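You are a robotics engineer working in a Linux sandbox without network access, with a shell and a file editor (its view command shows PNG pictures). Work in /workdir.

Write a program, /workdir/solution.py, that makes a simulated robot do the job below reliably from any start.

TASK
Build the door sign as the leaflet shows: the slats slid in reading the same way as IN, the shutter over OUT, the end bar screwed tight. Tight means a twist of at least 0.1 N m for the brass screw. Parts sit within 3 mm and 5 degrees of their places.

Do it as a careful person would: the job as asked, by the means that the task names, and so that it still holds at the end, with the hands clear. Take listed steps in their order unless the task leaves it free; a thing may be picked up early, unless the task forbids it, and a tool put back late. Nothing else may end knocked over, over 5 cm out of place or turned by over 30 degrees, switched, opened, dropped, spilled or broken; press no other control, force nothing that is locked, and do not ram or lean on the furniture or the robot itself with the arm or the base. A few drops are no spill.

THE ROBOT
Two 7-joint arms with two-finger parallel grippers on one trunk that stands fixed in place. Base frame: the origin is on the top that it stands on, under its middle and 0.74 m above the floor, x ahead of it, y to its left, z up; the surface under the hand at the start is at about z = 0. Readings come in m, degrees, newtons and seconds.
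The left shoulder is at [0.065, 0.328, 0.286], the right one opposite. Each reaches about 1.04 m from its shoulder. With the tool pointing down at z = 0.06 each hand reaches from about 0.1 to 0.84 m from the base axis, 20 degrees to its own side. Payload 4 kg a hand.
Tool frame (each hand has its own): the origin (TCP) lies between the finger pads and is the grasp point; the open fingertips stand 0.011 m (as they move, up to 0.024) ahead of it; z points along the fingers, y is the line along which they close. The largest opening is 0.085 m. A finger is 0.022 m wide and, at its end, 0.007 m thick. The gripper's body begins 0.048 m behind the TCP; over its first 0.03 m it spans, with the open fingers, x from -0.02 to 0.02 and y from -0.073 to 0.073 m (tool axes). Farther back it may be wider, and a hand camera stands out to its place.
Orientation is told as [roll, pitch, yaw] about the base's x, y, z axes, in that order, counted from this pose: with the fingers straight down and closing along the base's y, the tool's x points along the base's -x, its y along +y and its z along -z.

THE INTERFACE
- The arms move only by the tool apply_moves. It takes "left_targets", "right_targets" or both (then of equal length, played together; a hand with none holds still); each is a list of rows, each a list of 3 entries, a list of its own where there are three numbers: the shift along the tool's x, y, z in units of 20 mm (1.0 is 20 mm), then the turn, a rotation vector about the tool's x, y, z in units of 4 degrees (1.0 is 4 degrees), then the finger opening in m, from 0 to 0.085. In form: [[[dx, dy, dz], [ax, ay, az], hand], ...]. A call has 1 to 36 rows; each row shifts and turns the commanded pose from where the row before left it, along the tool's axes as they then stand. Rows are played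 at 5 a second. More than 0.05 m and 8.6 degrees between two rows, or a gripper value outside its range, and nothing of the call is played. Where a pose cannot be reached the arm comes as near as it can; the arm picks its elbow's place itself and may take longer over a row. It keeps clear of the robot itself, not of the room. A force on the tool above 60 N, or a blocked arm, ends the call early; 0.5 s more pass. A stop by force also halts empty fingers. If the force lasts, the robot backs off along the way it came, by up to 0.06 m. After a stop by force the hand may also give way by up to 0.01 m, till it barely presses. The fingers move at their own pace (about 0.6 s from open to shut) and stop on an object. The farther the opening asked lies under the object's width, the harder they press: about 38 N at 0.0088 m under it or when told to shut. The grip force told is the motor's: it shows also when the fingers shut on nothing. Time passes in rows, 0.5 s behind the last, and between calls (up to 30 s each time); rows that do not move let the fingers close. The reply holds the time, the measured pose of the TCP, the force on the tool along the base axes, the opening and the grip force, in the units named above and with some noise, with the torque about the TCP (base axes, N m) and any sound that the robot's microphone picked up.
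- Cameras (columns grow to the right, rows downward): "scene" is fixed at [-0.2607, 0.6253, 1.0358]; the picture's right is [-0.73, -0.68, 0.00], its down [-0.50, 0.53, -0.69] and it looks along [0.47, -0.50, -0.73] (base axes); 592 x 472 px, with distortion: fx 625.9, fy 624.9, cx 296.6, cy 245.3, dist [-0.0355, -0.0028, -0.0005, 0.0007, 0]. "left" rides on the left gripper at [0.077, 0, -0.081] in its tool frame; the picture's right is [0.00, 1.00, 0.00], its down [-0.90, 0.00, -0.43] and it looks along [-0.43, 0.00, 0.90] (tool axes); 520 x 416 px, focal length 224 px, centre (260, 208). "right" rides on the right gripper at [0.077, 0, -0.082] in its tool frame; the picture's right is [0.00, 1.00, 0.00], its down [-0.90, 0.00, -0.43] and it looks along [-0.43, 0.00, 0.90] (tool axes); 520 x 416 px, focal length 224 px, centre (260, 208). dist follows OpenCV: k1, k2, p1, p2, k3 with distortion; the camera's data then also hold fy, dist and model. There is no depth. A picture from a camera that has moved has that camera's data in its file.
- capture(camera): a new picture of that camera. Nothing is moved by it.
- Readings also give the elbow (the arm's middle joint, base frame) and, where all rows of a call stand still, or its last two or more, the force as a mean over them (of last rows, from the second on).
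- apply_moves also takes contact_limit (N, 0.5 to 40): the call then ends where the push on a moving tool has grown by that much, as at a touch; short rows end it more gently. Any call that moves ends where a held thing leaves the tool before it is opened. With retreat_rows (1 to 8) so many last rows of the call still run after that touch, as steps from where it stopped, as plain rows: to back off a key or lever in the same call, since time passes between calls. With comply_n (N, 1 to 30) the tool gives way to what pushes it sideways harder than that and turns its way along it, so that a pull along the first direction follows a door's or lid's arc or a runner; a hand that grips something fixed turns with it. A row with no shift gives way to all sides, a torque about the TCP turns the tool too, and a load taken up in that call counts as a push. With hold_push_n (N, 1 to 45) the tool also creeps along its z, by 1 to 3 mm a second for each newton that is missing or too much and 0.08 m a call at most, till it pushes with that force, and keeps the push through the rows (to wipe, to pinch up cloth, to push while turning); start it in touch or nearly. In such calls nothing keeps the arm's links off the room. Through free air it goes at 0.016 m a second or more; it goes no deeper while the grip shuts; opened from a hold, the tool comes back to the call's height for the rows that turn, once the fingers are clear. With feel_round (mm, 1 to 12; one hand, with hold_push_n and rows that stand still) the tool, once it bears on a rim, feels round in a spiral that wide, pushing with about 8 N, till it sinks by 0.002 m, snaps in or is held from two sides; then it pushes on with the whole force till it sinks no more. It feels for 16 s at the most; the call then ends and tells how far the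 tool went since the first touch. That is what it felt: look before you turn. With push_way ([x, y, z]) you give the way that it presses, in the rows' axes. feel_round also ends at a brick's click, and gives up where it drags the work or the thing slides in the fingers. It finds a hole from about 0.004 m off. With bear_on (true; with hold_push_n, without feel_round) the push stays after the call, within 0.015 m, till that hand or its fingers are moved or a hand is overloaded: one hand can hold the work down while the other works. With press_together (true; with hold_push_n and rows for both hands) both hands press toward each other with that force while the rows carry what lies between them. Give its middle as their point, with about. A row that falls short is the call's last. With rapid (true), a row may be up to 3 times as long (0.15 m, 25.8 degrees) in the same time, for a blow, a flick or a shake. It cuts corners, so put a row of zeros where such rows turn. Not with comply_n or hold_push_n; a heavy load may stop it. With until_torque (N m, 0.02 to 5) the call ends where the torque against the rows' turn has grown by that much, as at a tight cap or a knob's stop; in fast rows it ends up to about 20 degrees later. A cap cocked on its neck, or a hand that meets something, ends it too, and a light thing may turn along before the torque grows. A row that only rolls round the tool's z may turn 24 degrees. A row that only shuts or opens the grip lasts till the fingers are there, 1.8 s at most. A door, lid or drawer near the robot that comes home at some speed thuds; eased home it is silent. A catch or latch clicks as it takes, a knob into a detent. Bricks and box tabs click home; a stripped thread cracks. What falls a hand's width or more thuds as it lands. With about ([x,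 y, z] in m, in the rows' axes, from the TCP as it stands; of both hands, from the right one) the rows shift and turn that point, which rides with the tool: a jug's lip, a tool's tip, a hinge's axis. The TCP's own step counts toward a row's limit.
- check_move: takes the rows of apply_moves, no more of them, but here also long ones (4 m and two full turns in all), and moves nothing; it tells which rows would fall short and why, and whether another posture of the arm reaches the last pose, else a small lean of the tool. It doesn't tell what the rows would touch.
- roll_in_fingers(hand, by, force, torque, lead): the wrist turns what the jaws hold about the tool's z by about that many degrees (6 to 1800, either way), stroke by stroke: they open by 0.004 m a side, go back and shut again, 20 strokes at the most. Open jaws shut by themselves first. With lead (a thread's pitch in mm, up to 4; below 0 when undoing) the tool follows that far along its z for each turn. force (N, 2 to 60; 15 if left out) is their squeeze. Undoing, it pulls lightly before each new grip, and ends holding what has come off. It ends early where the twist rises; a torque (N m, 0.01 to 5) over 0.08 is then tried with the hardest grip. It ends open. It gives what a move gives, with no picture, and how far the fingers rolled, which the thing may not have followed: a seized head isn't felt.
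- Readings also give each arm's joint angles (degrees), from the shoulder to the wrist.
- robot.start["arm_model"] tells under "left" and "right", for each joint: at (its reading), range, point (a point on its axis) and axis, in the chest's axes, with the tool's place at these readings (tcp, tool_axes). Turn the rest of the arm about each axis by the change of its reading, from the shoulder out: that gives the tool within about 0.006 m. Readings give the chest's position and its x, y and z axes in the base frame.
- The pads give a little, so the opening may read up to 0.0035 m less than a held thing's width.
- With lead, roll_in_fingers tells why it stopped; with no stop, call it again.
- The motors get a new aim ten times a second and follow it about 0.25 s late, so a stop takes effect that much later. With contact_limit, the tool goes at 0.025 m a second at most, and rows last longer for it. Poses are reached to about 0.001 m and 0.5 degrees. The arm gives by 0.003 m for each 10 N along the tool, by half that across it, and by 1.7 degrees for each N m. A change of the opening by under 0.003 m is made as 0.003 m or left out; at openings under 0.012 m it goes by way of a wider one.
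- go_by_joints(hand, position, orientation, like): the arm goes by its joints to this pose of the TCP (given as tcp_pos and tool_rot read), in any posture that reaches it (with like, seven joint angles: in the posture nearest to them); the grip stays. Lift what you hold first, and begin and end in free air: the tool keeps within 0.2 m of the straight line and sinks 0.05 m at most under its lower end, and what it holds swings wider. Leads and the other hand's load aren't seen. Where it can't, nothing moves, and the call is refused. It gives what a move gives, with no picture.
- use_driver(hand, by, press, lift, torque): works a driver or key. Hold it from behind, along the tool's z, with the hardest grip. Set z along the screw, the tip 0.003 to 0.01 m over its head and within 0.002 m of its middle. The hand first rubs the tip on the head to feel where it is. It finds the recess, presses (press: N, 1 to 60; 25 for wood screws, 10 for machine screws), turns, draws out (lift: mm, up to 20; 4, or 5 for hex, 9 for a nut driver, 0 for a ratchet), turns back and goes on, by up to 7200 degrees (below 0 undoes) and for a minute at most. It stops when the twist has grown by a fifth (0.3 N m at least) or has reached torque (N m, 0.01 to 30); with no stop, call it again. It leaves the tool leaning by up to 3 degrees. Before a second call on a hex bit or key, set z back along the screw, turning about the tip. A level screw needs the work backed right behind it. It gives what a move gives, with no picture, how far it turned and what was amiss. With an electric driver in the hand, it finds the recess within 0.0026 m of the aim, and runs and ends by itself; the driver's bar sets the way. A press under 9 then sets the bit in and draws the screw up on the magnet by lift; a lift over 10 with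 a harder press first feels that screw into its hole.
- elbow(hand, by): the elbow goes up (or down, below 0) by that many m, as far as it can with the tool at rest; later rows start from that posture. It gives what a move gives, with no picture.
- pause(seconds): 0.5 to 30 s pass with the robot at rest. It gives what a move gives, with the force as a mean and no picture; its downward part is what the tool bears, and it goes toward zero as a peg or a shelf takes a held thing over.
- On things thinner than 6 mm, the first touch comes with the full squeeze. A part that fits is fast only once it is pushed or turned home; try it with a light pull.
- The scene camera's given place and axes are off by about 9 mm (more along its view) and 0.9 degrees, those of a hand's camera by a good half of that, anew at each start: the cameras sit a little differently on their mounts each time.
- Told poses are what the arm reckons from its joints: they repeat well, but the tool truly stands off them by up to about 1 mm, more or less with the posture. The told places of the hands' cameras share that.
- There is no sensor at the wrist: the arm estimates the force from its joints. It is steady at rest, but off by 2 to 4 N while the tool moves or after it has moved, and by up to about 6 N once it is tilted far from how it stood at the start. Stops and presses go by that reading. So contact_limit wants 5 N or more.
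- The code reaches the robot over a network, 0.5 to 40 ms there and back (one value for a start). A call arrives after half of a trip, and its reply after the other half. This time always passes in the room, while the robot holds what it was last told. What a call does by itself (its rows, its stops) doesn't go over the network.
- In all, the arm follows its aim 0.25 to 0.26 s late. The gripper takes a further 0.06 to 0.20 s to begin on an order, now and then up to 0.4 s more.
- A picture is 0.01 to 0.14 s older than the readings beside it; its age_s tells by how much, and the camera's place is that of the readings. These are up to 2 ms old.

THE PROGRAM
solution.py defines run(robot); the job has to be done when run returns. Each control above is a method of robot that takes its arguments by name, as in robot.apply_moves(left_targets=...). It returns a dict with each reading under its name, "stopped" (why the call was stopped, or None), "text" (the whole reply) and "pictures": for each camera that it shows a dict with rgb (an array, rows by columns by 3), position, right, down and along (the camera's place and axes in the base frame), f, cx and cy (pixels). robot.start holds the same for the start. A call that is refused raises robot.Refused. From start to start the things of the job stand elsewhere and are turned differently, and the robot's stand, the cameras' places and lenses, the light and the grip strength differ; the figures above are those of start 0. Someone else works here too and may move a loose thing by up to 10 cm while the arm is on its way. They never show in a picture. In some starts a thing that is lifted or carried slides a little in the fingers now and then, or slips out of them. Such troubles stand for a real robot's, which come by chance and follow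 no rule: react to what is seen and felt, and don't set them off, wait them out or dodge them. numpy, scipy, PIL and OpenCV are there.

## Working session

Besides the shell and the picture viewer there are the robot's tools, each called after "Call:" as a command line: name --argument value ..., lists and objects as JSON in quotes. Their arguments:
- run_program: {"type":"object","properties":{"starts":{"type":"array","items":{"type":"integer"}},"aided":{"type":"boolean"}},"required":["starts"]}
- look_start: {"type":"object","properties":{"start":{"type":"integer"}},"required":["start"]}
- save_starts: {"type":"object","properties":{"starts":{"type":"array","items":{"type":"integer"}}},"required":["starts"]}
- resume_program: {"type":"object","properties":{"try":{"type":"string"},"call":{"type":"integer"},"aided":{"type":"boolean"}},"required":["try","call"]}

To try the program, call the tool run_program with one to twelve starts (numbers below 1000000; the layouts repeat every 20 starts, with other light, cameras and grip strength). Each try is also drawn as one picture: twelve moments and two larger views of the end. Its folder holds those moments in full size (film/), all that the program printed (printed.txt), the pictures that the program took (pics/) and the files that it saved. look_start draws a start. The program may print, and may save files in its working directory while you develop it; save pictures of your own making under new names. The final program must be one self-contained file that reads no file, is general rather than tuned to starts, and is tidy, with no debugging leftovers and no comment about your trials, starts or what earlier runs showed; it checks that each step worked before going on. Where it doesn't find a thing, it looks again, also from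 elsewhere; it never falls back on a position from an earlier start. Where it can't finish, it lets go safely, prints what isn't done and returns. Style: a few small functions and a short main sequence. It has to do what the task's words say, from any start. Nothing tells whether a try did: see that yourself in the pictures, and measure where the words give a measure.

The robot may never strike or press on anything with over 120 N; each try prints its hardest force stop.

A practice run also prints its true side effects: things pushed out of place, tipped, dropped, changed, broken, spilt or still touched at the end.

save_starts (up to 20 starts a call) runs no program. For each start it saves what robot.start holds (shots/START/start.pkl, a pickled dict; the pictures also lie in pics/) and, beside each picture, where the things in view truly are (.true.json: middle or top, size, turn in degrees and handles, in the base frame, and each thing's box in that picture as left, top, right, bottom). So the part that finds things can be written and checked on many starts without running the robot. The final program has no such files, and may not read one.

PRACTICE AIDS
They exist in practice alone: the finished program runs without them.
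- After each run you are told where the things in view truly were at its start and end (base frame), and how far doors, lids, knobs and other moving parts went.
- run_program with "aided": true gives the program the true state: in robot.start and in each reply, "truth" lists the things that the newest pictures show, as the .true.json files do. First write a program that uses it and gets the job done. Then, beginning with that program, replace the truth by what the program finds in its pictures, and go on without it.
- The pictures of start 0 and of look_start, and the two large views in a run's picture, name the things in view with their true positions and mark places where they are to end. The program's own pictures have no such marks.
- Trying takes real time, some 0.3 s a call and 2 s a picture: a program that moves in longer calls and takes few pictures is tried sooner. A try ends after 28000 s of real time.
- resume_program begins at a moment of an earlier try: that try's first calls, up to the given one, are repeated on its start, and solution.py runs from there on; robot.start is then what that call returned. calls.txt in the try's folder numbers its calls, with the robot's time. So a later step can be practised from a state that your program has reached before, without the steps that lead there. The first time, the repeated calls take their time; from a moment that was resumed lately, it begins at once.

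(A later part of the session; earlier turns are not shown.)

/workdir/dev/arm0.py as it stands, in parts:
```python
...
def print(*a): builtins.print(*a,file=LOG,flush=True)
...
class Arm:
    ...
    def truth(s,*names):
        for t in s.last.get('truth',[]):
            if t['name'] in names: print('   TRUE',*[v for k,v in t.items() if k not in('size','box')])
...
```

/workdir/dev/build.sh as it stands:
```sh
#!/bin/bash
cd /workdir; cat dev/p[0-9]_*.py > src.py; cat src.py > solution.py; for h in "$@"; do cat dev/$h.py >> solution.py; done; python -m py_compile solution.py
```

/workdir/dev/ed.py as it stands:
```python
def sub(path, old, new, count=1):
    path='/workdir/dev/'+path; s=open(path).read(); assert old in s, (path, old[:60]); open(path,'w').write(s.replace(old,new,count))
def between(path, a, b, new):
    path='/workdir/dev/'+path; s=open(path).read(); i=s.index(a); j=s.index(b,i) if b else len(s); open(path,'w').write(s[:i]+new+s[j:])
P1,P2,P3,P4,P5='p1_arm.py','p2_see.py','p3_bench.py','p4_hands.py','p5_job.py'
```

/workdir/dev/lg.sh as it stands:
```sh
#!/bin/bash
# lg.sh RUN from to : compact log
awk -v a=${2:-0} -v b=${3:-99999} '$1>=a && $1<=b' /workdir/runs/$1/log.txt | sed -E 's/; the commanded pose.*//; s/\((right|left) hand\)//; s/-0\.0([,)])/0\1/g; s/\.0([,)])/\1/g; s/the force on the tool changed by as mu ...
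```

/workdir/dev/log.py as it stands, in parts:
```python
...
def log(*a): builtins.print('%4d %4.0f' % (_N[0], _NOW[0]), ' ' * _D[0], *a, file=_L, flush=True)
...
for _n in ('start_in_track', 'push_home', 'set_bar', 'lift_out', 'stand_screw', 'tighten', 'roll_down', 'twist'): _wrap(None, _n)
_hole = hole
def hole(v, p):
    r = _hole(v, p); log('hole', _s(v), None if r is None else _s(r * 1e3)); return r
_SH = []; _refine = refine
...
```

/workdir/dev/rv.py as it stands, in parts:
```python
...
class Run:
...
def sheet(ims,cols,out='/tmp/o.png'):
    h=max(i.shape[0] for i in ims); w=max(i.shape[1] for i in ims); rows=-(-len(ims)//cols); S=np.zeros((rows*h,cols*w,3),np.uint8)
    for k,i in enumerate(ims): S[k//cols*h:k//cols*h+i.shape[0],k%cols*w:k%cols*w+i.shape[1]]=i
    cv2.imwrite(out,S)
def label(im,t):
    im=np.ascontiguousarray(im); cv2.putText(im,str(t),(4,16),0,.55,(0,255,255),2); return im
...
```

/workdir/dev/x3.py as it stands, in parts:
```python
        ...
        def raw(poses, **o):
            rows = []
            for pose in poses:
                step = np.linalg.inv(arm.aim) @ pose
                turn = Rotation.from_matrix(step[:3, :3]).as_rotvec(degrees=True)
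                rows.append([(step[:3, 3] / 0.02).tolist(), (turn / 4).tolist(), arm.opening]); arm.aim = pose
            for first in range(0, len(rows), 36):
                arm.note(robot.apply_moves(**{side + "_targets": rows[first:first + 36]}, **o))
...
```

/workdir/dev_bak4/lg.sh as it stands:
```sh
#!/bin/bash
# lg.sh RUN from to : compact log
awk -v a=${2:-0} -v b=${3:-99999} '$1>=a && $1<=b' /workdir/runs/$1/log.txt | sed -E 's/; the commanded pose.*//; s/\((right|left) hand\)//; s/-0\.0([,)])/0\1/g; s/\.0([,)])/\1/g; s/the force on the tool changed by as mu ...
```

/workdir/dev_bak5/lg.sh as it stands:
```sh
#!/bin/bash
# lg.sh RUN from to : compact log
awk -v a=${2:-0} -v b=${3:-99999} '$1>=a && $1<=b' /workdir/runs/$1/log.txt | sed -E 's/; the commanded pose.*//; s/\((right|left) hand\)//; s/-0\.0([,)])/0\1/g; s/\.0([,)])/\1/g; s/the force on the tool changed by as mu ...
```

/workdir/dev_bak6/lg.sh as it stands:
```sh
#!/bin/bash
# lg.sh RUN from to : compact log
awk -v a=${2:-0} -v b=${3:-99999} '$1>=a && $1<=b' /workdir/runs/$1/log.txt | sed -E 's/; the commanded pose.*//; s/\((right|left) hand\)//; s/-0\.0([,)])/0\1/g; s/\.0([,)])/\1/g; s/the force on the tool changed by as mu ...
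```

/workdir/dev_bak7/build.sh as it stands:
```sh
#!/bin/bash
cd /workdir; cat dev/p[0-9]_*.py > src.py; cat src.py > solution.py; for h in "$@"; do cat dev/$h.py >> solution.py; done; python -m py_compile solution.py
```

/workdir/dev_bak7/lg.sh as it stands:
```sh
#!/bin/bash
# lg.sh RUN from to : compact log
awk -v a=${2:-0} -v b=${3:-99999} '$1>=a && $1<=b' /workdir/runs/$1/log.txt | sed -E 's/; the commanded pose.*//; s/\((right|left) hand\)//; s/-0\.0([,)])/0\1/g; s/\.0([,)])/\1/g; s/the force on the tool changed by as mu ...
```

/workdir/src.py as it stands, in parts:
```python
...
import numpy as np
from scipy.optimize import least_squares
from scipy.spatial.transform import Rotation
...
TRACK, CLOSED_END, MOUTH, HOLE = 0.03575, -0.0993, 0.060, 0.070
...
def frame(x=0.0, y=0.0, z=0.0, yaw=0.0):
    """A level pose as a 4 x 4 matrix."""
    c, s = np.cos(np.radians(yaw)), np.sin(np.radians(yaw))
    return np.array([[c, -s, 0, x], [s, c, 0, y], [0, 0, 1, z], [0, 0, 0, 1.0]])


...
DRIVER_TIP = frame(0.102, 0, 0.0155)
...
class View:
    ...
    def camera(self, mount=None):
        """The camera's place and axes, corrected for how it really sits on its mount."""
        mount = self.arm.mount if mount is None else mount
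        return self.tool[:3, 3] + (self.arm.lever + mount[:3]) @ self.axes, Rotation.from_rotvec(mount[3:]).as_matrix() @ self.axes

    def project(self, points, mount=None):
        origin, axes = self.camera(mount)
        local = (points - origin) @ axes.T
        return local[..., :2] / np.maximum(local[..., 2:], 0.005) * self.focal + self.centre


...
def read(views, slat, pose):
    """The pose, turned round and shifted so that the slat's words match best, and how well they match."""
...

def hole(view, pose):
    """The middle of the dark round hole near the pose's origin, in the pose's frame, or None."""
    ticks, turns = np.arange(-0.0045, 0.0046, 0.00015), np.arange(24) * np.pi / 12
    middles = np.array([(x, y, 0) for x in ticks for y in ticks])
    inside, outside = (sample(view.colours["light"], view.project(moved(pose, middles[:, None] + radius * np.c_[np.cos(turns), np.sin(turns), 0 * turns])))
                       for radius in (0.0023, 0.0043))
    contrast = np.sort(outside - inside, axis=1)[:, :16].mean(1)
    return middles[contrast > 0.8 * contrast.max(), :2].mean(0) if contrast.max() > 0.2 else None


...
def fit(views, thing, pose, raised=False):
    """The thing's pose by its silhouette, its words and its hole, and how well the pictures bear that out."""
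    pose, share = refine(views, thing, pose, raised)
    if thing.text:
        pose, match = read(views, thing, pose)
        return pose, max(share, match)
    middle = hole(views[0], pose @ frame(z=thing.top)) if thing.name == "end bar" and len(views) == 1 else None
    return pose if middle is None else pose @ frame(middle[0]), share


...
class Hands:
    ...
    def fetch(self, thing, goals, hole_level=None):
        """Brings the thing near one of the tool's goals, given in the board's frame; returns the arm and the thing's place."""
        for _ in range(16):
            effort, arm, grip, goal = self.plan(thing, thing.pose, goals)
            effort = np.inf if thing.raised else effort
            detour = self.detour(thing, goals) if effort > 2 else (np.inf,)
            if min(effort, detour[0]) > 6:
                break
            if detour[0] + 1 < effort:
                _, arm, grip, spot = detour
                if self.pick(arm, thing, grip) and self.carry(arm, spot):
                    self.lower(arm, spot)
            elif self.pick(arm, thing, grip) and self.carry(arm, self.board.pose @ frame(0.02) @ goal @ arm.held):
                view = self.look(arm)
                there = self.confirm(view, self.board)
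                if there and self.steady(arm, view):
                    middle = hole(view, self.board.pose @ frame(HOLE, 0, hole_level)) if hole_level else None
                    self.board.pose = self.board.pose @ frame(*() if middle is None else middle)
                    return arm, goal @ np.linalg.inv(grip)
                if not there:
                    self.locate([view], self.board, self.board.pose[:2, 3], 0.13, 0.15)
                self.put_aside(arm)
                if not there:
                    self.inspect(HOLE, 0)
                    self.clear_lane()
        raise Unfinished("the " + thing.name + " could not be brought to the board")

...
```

View /tmp/o.png

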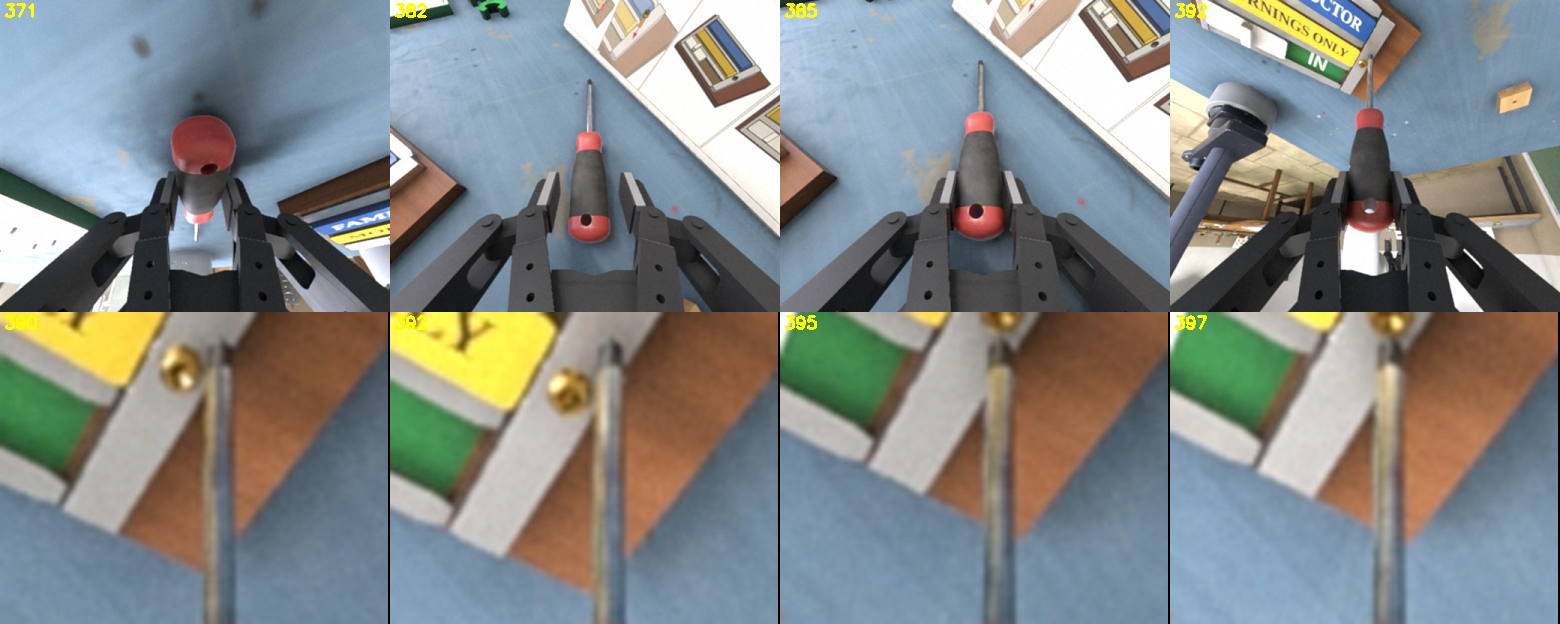

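```bash
cd /workdir; W=210 dev/lg.sh 042_start9 262 300 | grep -v -E "confirm|hole v|follow" | head -40; cat runs/042_start9/calls.txt | sed -n '272,280p' | cut -c1-120
```

```text
263 455 settled [-0.823, -2.272, -1.933]
266 459 settled [-0.899, -2.047, -0.933]
268 462 settled [0.001, -2.247, -0.733]
269 462 pick OK 
269 462 carry R (262.5,60.9,47.2,134.4 p-82)
271 465 settled [-1.099, -2.347, -2.377]
273 469 settled [-0.246, -0.896, -2.136]
273 469 carry OK 
274 469 steady R v274 NO [27.6,26.2][[0, 0.74], [0, 0.79], [0.25, 0.52], [-0.25, 0.44], [-0.25, 0.72]] true(9.9,-0.3,4.3,-26.8 p47) tilt 33
274 469 put_aside R
274 469 carry R (464.9,91.9,0,-60)
276 472 settled [-0.246, -0.896, -2.136]
278 478 ! r wanted (458.1,103.8,70.1,-60) at (378.5,103.3,67.5,7.2) w10.5 None [90, 85, 102, 87, 94, -103, -175]
278 478 carry OK 
278 478 lower R (464.9,91.9,0,-60)
280 480 ! r wanted (458.1,103.8,46.3,-60.0 p50) at (378.4,103.4,67.5,7.3) w10.5 None [90, 85, 103, 87, 94, -103, -176]
282 482 pick R screw (-11.5,0,25,0.0 p50)
285 486 ! r wanted (459.2,101.9,110,-60.0 p50) at (377.5,102.4,99.3,7.2) w60.7 None [89, 86, 109, 86, 93, -109, -175]
285 486 find screw
291 493 ! r wanted (464.9,91.9,200,-13.8) at (464,89.7,199.8,9.8) w85.3 None [75, 78, 115, 66, 92, -118, -175]
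294 496 ! r wanted (464.9,91.9,200,-73.8) at (464,89,199.4,9.4) w85.3 None [75, 78, 115, 67, 92, -117, -176]
294 496 locate [v289] screw [0.465, 0.092] 0.25 0.22 True OK (351.6,101.4,0,6.2) true(0.5,0.4,4,-63.2) tilt82
294 496 pick NO 
294 496 pick R screw (-11.5,0,25,0.0 p50)
297 501 ! r wanted (340.2,100.1,110,6.2 p50) at (407.9,97,159.6,8.2 p22) w60.5 None [99, 86, 118, 98, 94, -96, -171]
297 501 find screw
272 467.3 s apply_moves
273 468.8 s apply_moves
274 468.9 s capture
275 470.1 s apply_moves
276 471.7 s apply_moves
277 476.4 s apply_moves
278 477.9 s apply_moves
279 478.6 s apply_moves
280 480.1 s apply_moves
```

```bash
cd /workdir/dev; python3 - <<'E'
from ed import *
sub(P2,'''def hole(view, pose):
    """The middle of the dark round hole near the pose's origin, in the pose's frame, or None."""''','''def dark_spot(view, pose, radius=0.0033):
    """The middle of the round hole or screw head near the pose's origin, in the pose's frame, or None."""''')
sub(P2,'''middles[:, None] + radius * np.c_[np.cos(turns), np.sin(turns), 0 * turns])))
                       for radius in (0.0023, 0.0043))''','''middles[:, None] + ring * np.c_[np.cos(turns), np.sin(turns), 0 * turns])))
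                       for ring in (radius - 0.001, radius + 0.001))''')
sub(P2,'middle = hole(views[0]','middle = dark_spot(views[0]')
sub(P4,'middle = hole(view,','middle = dark_spot(view,')
s=open('/workdir/dev/'+P2).read()
s+='''

def driver_tip(view, expected):
    """Where the tip of the held screwdriver is, seen against the bench, if it is as high as expected."""
    corner = view.project(expected).round().astype(int) - (22, 25)
    patch = view.rgb[corner[1]:corner[1] + 60, corner[0]:corner[0] + 45]
    contrast = np.linalg.norm(np.log((patch + 8) / (median_filter(patch, (1, 19, 1)) + 8)), axis=2)
    _, labels, stats, _ = cv2.connectedComponentsWithStats((contrast > 0.3 * np.median(contrast.max(1)[30:])).astype(np.uint8))
    rows, columns = np.nonzero(labels == 1 + stats[1:, cv2.CC_STAT_HEIGHT].argmax())
    end = rows < rows.min() + 7
    pixel = corner + (np.average(columns[end], weights=contrast[rows[end], columns[end]]), rows.min())
    origin, axes = view.camera()
    ray = np.append((pixel - view.centre) / view.focal, 1) @ axes
    return origin + ray * (expected[2] - origin[2]) / ray[2]
'''
open('/workdir/dev/'+P2,'w').write(s)
sub(P1,'from scipy.optimize','from scipy.ndimage import median_filter\nfrom scipy.optimize')
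sub('log.py','''_hole = hole
def hole(v, p):
    r = _hole(v, p)''','''_hole = dark_spot
def dark_spot(v, p, *a):
    r = _hole(v, p, *a)''')
E
cd ..; dev/build.sh log; cat > /tmp/tip.py <<'E'
import sys; sys.path.insert(0,'dev')
from rv import *
R=Run('046_start19'); ims=[]
for n in (385,388,390,392,395,397):
    v=R[n]; t=v.truth['cross screwdriver']; c=np.array(t['centre']); a=np.array([np.cos(np.radians(t['yaw']))*np.cos(np.radians(t['tilt'])),np.sin(np.radians(t['yaw']))*np.cos(np.radians(t['tilt'])),-np.sin(np.radians(t['tilt']))]); T=c+a*.102
    held=R[388].d['held']; E=(v.tool@held@DRIVER_TIP)[:3,3]; E2=E.copy(); E2[2]=T[2]
    p=driver_tip(v,E2); print(n,'nominal',(E-T)*1e3,'found',(p-T)*1e3,v.project(p),v.project(T), dark_spot(v,v.poses['board']@frame(HOLE,0,.029),.0052) if n>385 else '')
    u=v.project(p); corner=v.project(E2).round().astype(int)-(22,25)
    im=cv2.resize(v.raw[corner[1]:corner[1]+60,corner[0]:corner[0]+45,::-1],None,fx=6,fy=6,interpolation=cv2.INTER_CUBIC)
    cv2.circle(im,tuple(((u-corner+.5)*6).astype(int).tolist()),2,(0,0,255),-1); cv2.circle(im,tuple(((v.project(T)-corner+.5)*6).astype(int).tolist()),2,(0,255,0),-1); ims.append(label(im,n))
sheet(ims,6)
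E
python3 /tmp/tip.py
```

```text
385 nominal [-0.5  0.9  4.1] found [-5.4 -7.6  0. ] [267.3  79. ] [268.1  73. ] 
388 nominal [0.7 2.8 0.7] found [-5.  -4.6 -0. ] [266.4  80. ] [268.4  71.8] None
390 nominal [-3.2 -1.7  3.2] found [15.   1.1  0. ] [284.4  52. ] [270.   62.6] None
392 nominal [-3.3 -1.9  3.8] found [ 6.8 15.5  0. ] [267.7  41. ] [269.9  62. ] [0. 0.]
395 nominal [-3.2 -2.1  3.6] found [11.   1.1  0. ] [279.9  54. ] [269.7  62.1] None
397 nominal [-3.7 -2.6  4.2] found [21.1  4.   0. ] [289.2  43. ] [270.  61.] None
```

View /tmp/o.png

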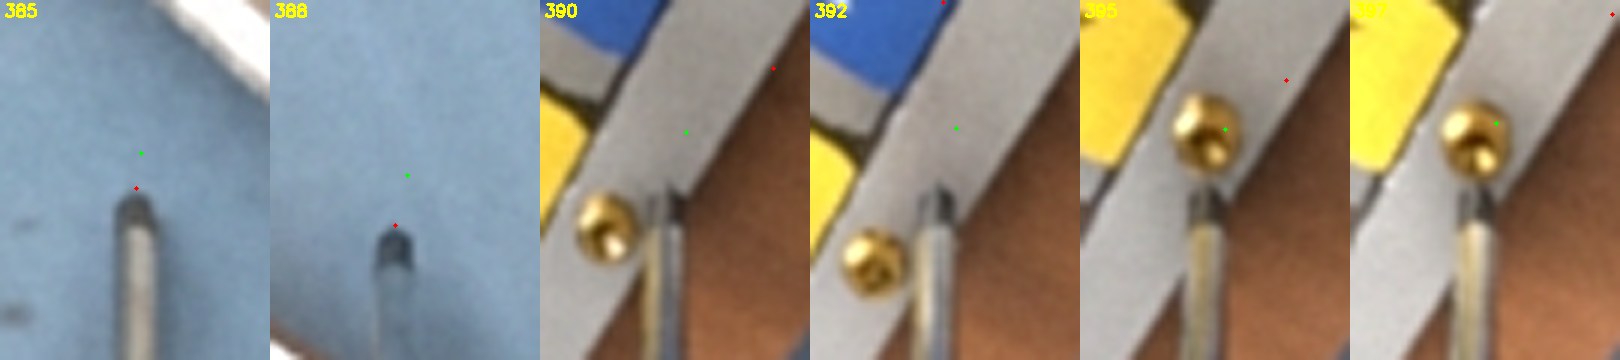

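```bash
cd /workdir; ls; ls dev runs; wc -l dev/p*.py
```

```text
__pycache__
dev
dev_bak4
dev_bak5
dev_bak6
dev_bak7
mont.py
pics
runs
shots
solution.py
src.py
start0
tab.py
dev:
arm0.py
base.py
build.sh
c0.npy
col.py
collect.py
data.py
ed.py
ex1.py
ex2.py
fit1.py
fit2.py
geo.py
grid.py
ink.npy
ink.txt
lg.sh
log.py
mask.py
mk_ink.py
p1_arm.py
p2_see.py
p3_bench.py
p4_hands.py
p5_job.py
resume.json
resume.py
rv.py
t_bench.py
t_cal.py
t_dim.py
t_draw.py
t_fing.py
t_fp.py
t_hole.py
t_read.py
t_screw.py
t_search.py
t_var.py
v1.npy
x1.py
x2.py
x3.py

runs:
002_start1
003_start0
004_start0
005_start0
006_start0
007_start0
008_start0
009_start0
010_start0
011_start0
012_start0
013_start0
014_start0
015_start0
016_start0
017_start0
018_start0
018_start1
018_start2
019_start11
019_start13
019_start15
019_start16
019_start17
019_start18
019_start3
019_start4
019_start5
019_start7
019_start8
019_start9
020_start0
020_start11
020_start15
020_start8
021_start0
021_start11
021_start15
021_start3
021_start8
021_start9
022_start0
022_start11
022_start17
022_start5
022_start7
022_start8
023_start0
023_start11
023_start15
023_start3
023_start8
023_start9
024_start0
024_start11
024_start15
024_start3
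024_start8
024_start9
025_start0
025_start11
025_start15
025_start3
025_start8
026_start0
027_start0
028_start0
029_start0
030_start0
031_start0
032_start0
033_start0
034_start0
035_start0
036_start1
036_start13
036_start16
036_start18
036_start19
036_start2
036_start4
036_start9
037_start0
038_start2
039_start2
040_start2
041_start2
042_start1
042_start10
042_start12
042_start14
042_start17
042_start19
042_start2
042_start4
042_start5
042_start6
042_start7
042_start9
043_start19
044_start19
045_start19
046_start19
  231 dev/p1_arm.py
  331 dev/p2_see.py
  105 dev/p3_bench.py
  322 dev/p4_hands.py
  213 dev/p5_job.py
 1202 total
```

```bash
cd /workdir; cat dev/p1_arm.py
```

```text
from collections import namedtuple
from contextlib import suppress
from itertools import product

import cv2
import numpy as np
from scipy.ndimage import median_filter
from scipy.optimize import least_squares
from scipy.spatial.transform import Rotation

UPPER_ARM, FOREARM, HAND, SHOULDER_Z = 0.4208, 0.3143, 0.310, 0.286

# The board's frame: x runs as the words read, from the closed end to the mouth; z = 0 is the bench.
TRACK, CLOSED_END, MOUTH, HOLE = 0.03575, -0.0993, 0.060, 0.070
POCKET_FLOOR, FACE, BAR_TOP = 0.0103, 0.016, 0.026
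# The twist that the screw has to withstand: 0.1 N m and a margin for the error of the reading.
TEST_TORQUE = 0.12


class Unfinished(Exception):
    """The job cannot go on."""


def frame(x=0.0, y=0.0, z=0.0, yaw=0.0):
    """A level pose as a 4 x 4 matrix."""
    c, s = np.cos(np.radians(yaw)), np.sin(np.radians(yaw))
    return np.array([[c, -s, 0, x], [s, c, 0, y], [0, 0, 1, z], [0, 0, 0, 1.0]])


def pitch(angle):
    """A turn about y that dips the x axis."""
    c, s = np.cos(np.radians(angle)), np.sin(np.radians(angle))
    return np.array([[c, 0, s, 0], [0, 1, 0, 0], [-s, 0, c, 0], [0, 0, 0, 1.0]])


def pointing(lean=0.0):
    """The tool pointing down with its camera on the +x side, the fingers leaning that way."""
    return pitch(-lean) @ np.diag([1.0, -1.0, -1.0, 1.0])


def moved(pose, points):
    """The points carried by a pose, or by each of a stack of poses."""
    return np.asarray(points) @ pose[..., :3, :3].swapaxes(-1, -2) + (pose[:, None, :3, 3] if pose.ndim > 2 else pose[:3, 3])


def wrap(angle):
    return (angle + 180) % 360 - 180


def bearing(vector):
    return np.degrees(np.arctan2(vector[1], vector[0]))


def heading(pose):
    return bearing(pose[:2, 0])


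def line(start, goal, pace):
    """Poses in a straight line up to the goal, at most `pace` metres apart and with turns that fit into a row."""
    shift = (goal - start)[:3, 3]
    turn = Rotation.from_matrix(start[:3, :3].T @ goal[:3, :3]).as_rotvec()
    count = int(max(np.linalg.norm(shift) / pace, np.linalg.norm(turn) / min(4 * pace, 0.145))) + 1
    poses = [frame(*start[:3, 3] + shift * step / count) for step in range(1, count + 1)]
    for step, pose in enumerate(poses, 1):
        pose[:3, :3] = start[:3, :3] @ Rotation.from_rotvec(turn * step / count).as_matrix()
    return poses


def fingertip(opening):
    """How far the fingertips stand ahead of the TCP."""
    return 0.0106 + 0.057 * (np.sqrt(1 - (0.65 - (0.085 - opening) / 0.114) ** 2) - 0.76)


class Arm:
    def __init__(self, robot, side):
        self.robot, self.side = robot, side
        self.sign = 1 if side == "left" else -1
        self.base = np.array(robot.start["arm_model"][side]["point"][0][:2])
        self.note(robot.start)
        self.aim, self.opening = self.pose, 0.085
        camera = robot.start["pictures"][side]
        self.lever = np.array([camera["right"], camera["down"], camera["along"]]) @ (camera["position"] - self.pose[:3, 3])
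        self.mount = np.zeros(6)
        self.parked, self.adrift, self.knocks = False, False, 0
        self.load = self.held = self.reference = None

    def note(self, reply):
        self.reply, self.stopped = reply, reply["stopped"]
        self.width = reply[self.side + "_grip_width"]
        self.pose = frame(*reply[self.side + "_tcp_pos"])
        turn = Rotation.from_euler("xyz", reply[self.side + "_tool_rot"], degrees=True)
        self.pose[:3, :3] = turn.as_matrix() @ np.diag([-1.0, 1.0, -1.0])

    def joints(self, pose):
        """Joint angles that reach the pose with the elbow straight up, or None."""
        span = moved(pose, [0, 0, -HAND]) - [*self.base, SHOULDER_Z]
        length = np.linalg.norm(span)
        if not 0.245 < length < 0.725:
            return None
        elbow = np.arccos((length**2 - UPPER_ARM**2 - FOREARM**2) / (2 * UPPER_ARM * FOREARM))
        shoulder = np.arccos(span[2] / length) - np.arcsin(FOREARM * np.sin(elbow) / length)
        swing = np.arctan2(span[1], span[0])
        wrist = Rotation.from_euler("ZY", [swing, shoulder + elbow]).as_matrix().T @ pose[:3, :3]
        roll, bend = np.arctan2(wrist[1, 2], wrist[0, 2]), np.arccos(np.clip(wrist[2, 2], -1, 1))
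        twist = np.arctan2(-wrist[2, 1], wrist[2, 0])
        return np.degrees([swing, shoulder, 0, elbow, roll, bend, twist]) * [-self.sign, 1, 1, 1, self.sign, 1, self.sign]

    def strain(self, *poses):
        """0 where the arm reaches all poses at ease, more towards its limits, inf beyond them."""
        worst = 0.0
        for pose in poses:
            q = self.joints(pose)
            if q is None or not 2 < q[5] < 112 or abs(q[4]) > 95 or abs(q[6]) > 168:
                return np.inf
            off_post = np.linalg.norm(np.linspace(self.base, moved(pose, [0, 0, -HAND])[:2], 20), axis=1).min()
            worst = max(worst, (abs(q[6]) - 115) / 30, (q[3] - 130) / 20, (35 - q[3]) / 20, (0.09 - off_post) * 60)
        return worst

    def play(self, poses, **options):
        """Moves through the poses; tells whether the hand got to the last one."""
        rows = []
        for goal in poses:
            for pose in line(self.aim, goal, 0.048):
                step = np.linalg.inv(self.aim) @ pose
                turn = Rotation.from_matrix(step[:3, :3]).as_rotvec(degrees=True)
                rows.append([(step[:3, 3] / 0.02).tolist(), (turn / 4).tolist(), self.opening])
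                self.aim = pose
        for first in range(0, len(rows), 36):
            self.note(self.robot.apply_moves(**{self.side + "_targets": rows[first:first + 36]}, **options))
            if self.stopped:
                break
        if not self.stopped and np.linalg.norm((self.aim - self.pose)[:3, 3]) > 0.002:
            self.note(self.robot.apply_moves(**{self.side + "_targets": [[[0, 0, 0], [0, 0, 0], self.opening]] * 5}))
        miss = np.linalg.inv(self.aim) @ self.pose
        arrived = np.linalg.norm(miss[:3, 3]) < 0.005 and np.trace(miss[:3, :3]) > 2.997
        if self.stopped or not arrived:
            self.aim, self.adrift = self.pose.copy(), True
        if "row's line" in str(self.stopped):
            self.aim[:3, :3] = poses[-1][:3, :3]
        if "passed its limit" in str(self.stopped):
            self.knocks += 1
            if self.knocks > 1:
                raise Unfinished("something unseen is in the " + self.side + " arm's way")
        return arrived and not self.stopped

    def slide(self, goal, pace=0.03, **options):
        """Goes in a straight line, by at most `pace` metres a row."""
        return self.play(line(self.aim, goal, pace) + [goal], **options)

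    def polar(self, pose):
        """Radius, azimuth, height, twist and lean of a tool pose, as seen from the arm's base."""
        out = pose[:2, 3] - self.base
        lean = np.degrees(np.arcsin(pose[2, 0]))
        return np.array([np.linalg.norm(out), bearing(out), pose[2, 3], wrap(heading(pose) - bearing(out)), lean])

    def at(self, radius, azimuth, height, twist, lean=0.0):
        return frame(*self.base, height, azimuth) @ frame(radius, yaw=twist) @ pointing(lean)

    def sweep(self, goal, pace, bow=np.zeros(5)):
        """Poses that swing round the base to the goal, so that the wrist never has to pass its stop."""
        start, end = self.polar(self.aim), self.polar(goal)
        most = abs(end - start) + 4 * abs(bow)
        length = np.linalg.norm([most[0], np.radians(most[1]) * max(start[0], end[0]), most[2]])
        turn = np.hypot(abs((end - start)[[1, 3]].sum()) + 4 * abs(bow[[1, 3]].sum()), most[4])
        shares = np.linspace(0, 1, int(max(length / pace, turn / 7.5)) + 2)[1:]
        return np.array([self.at(*start + (end - start) * t + 4 * t * (1 - t) * bow) for t in shares])

    def travel(self, goal, bow=np.zeros(5)):
        return self.play([*self.sweep(goal, 0.04, bow), goal])

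    def grip(self, opening):
        self.opening = opening
        return self.play([self.aim])

    def release(self):
        self.grip(self.load.width + 0.011)
        self.load = None

    def squared(self, pose, grip):
        """Where a thing that lay at the pose is once the fingers have centred it and turned it square."""
        square = frame(yaw=heading(self.pose) - heading(pose @ grip)) @ pose
        square[:3, 3] = pose[:3, 3]
        return square @ frame(0, square[:3, 1] @ (self.pose - square)[:3, 3])

    def lifted(self, tool, height):
        """The tool pose shifted so that the lowest point of its load is at the height."""
        return frame(z=height - moved(tool @ self.held, self.load.corners)[:, 2].min()) @ tool

    def tool_for(self, pose):
        """Where the tool has to be for its load to be at the pose."""
        return pose @ np.linalg.inv(self.held)

    def rise(self, height):
        if self.aim[2, 3] < height - 0.005:
            self.slide(frame(z=height - self.aim[2, 3]) @ self.aim, 0.02)

    def jump(self, goal, joints):
        """Goes by the joints, after which the pose that later rows start from is known exactly."""
        angles = Rotation.from_matrix(goal[:3, :3] @ np.diag([-1.0, 1.0, -1.0])).as_euler("xyz", degrees=True)
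        self.note(self.robot.go_by_joints(hand=self.side, position=goal[:3, 3].tolist(), orientation=angles.tolist(), like=list(joints)))
        self.aim, self.adrift = goal, False

    def anchor(self):
        """Makes the commanded pose known again after a stop."""
        if self.adrift:
            with suppress(self.robot.Refused):
                self.jump(self.pose, self.reply[self.side + "_joint angles"])

    def untangle(self):
        """Goes from the starting posture to one with the elbow up, above the same part of the bench."""
        radius, azimuth = self.polar(self.aim)[:2]
        goal = self.at(min(radius, 0.42), azimuth, 0.33, 0)
        self.jump(goal, self.joints(goal).tolist())

    def park(self):
        """Folds the arm close to its base and swings it aside."""
        if not self.parked:
            azimuth = self.polar(self.aim)[1]
            self.rise(0.12)
            self.anchor()
            self.travel(self.at(0.28, azimuth, 0.22, 90 * self.sign))
            self.travel(self.at(0.175, azimuth, 0.22, 90 * self.sign))
            self.travel(self.at(0.175, 90 * self.sign, 0.22, 90 * self.sign))
            self.parked = True

    def unpark(self, goal):
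        if self.parked:
            azimuth = self.polar(goal)[1]
            self.travel(self.at(0.175, azimuth, 0.22, 90 * self.sign))
            self.travel(self.at(0.28, azimuth, 0.22, 90 * self.sign))
            self.parked = False
```

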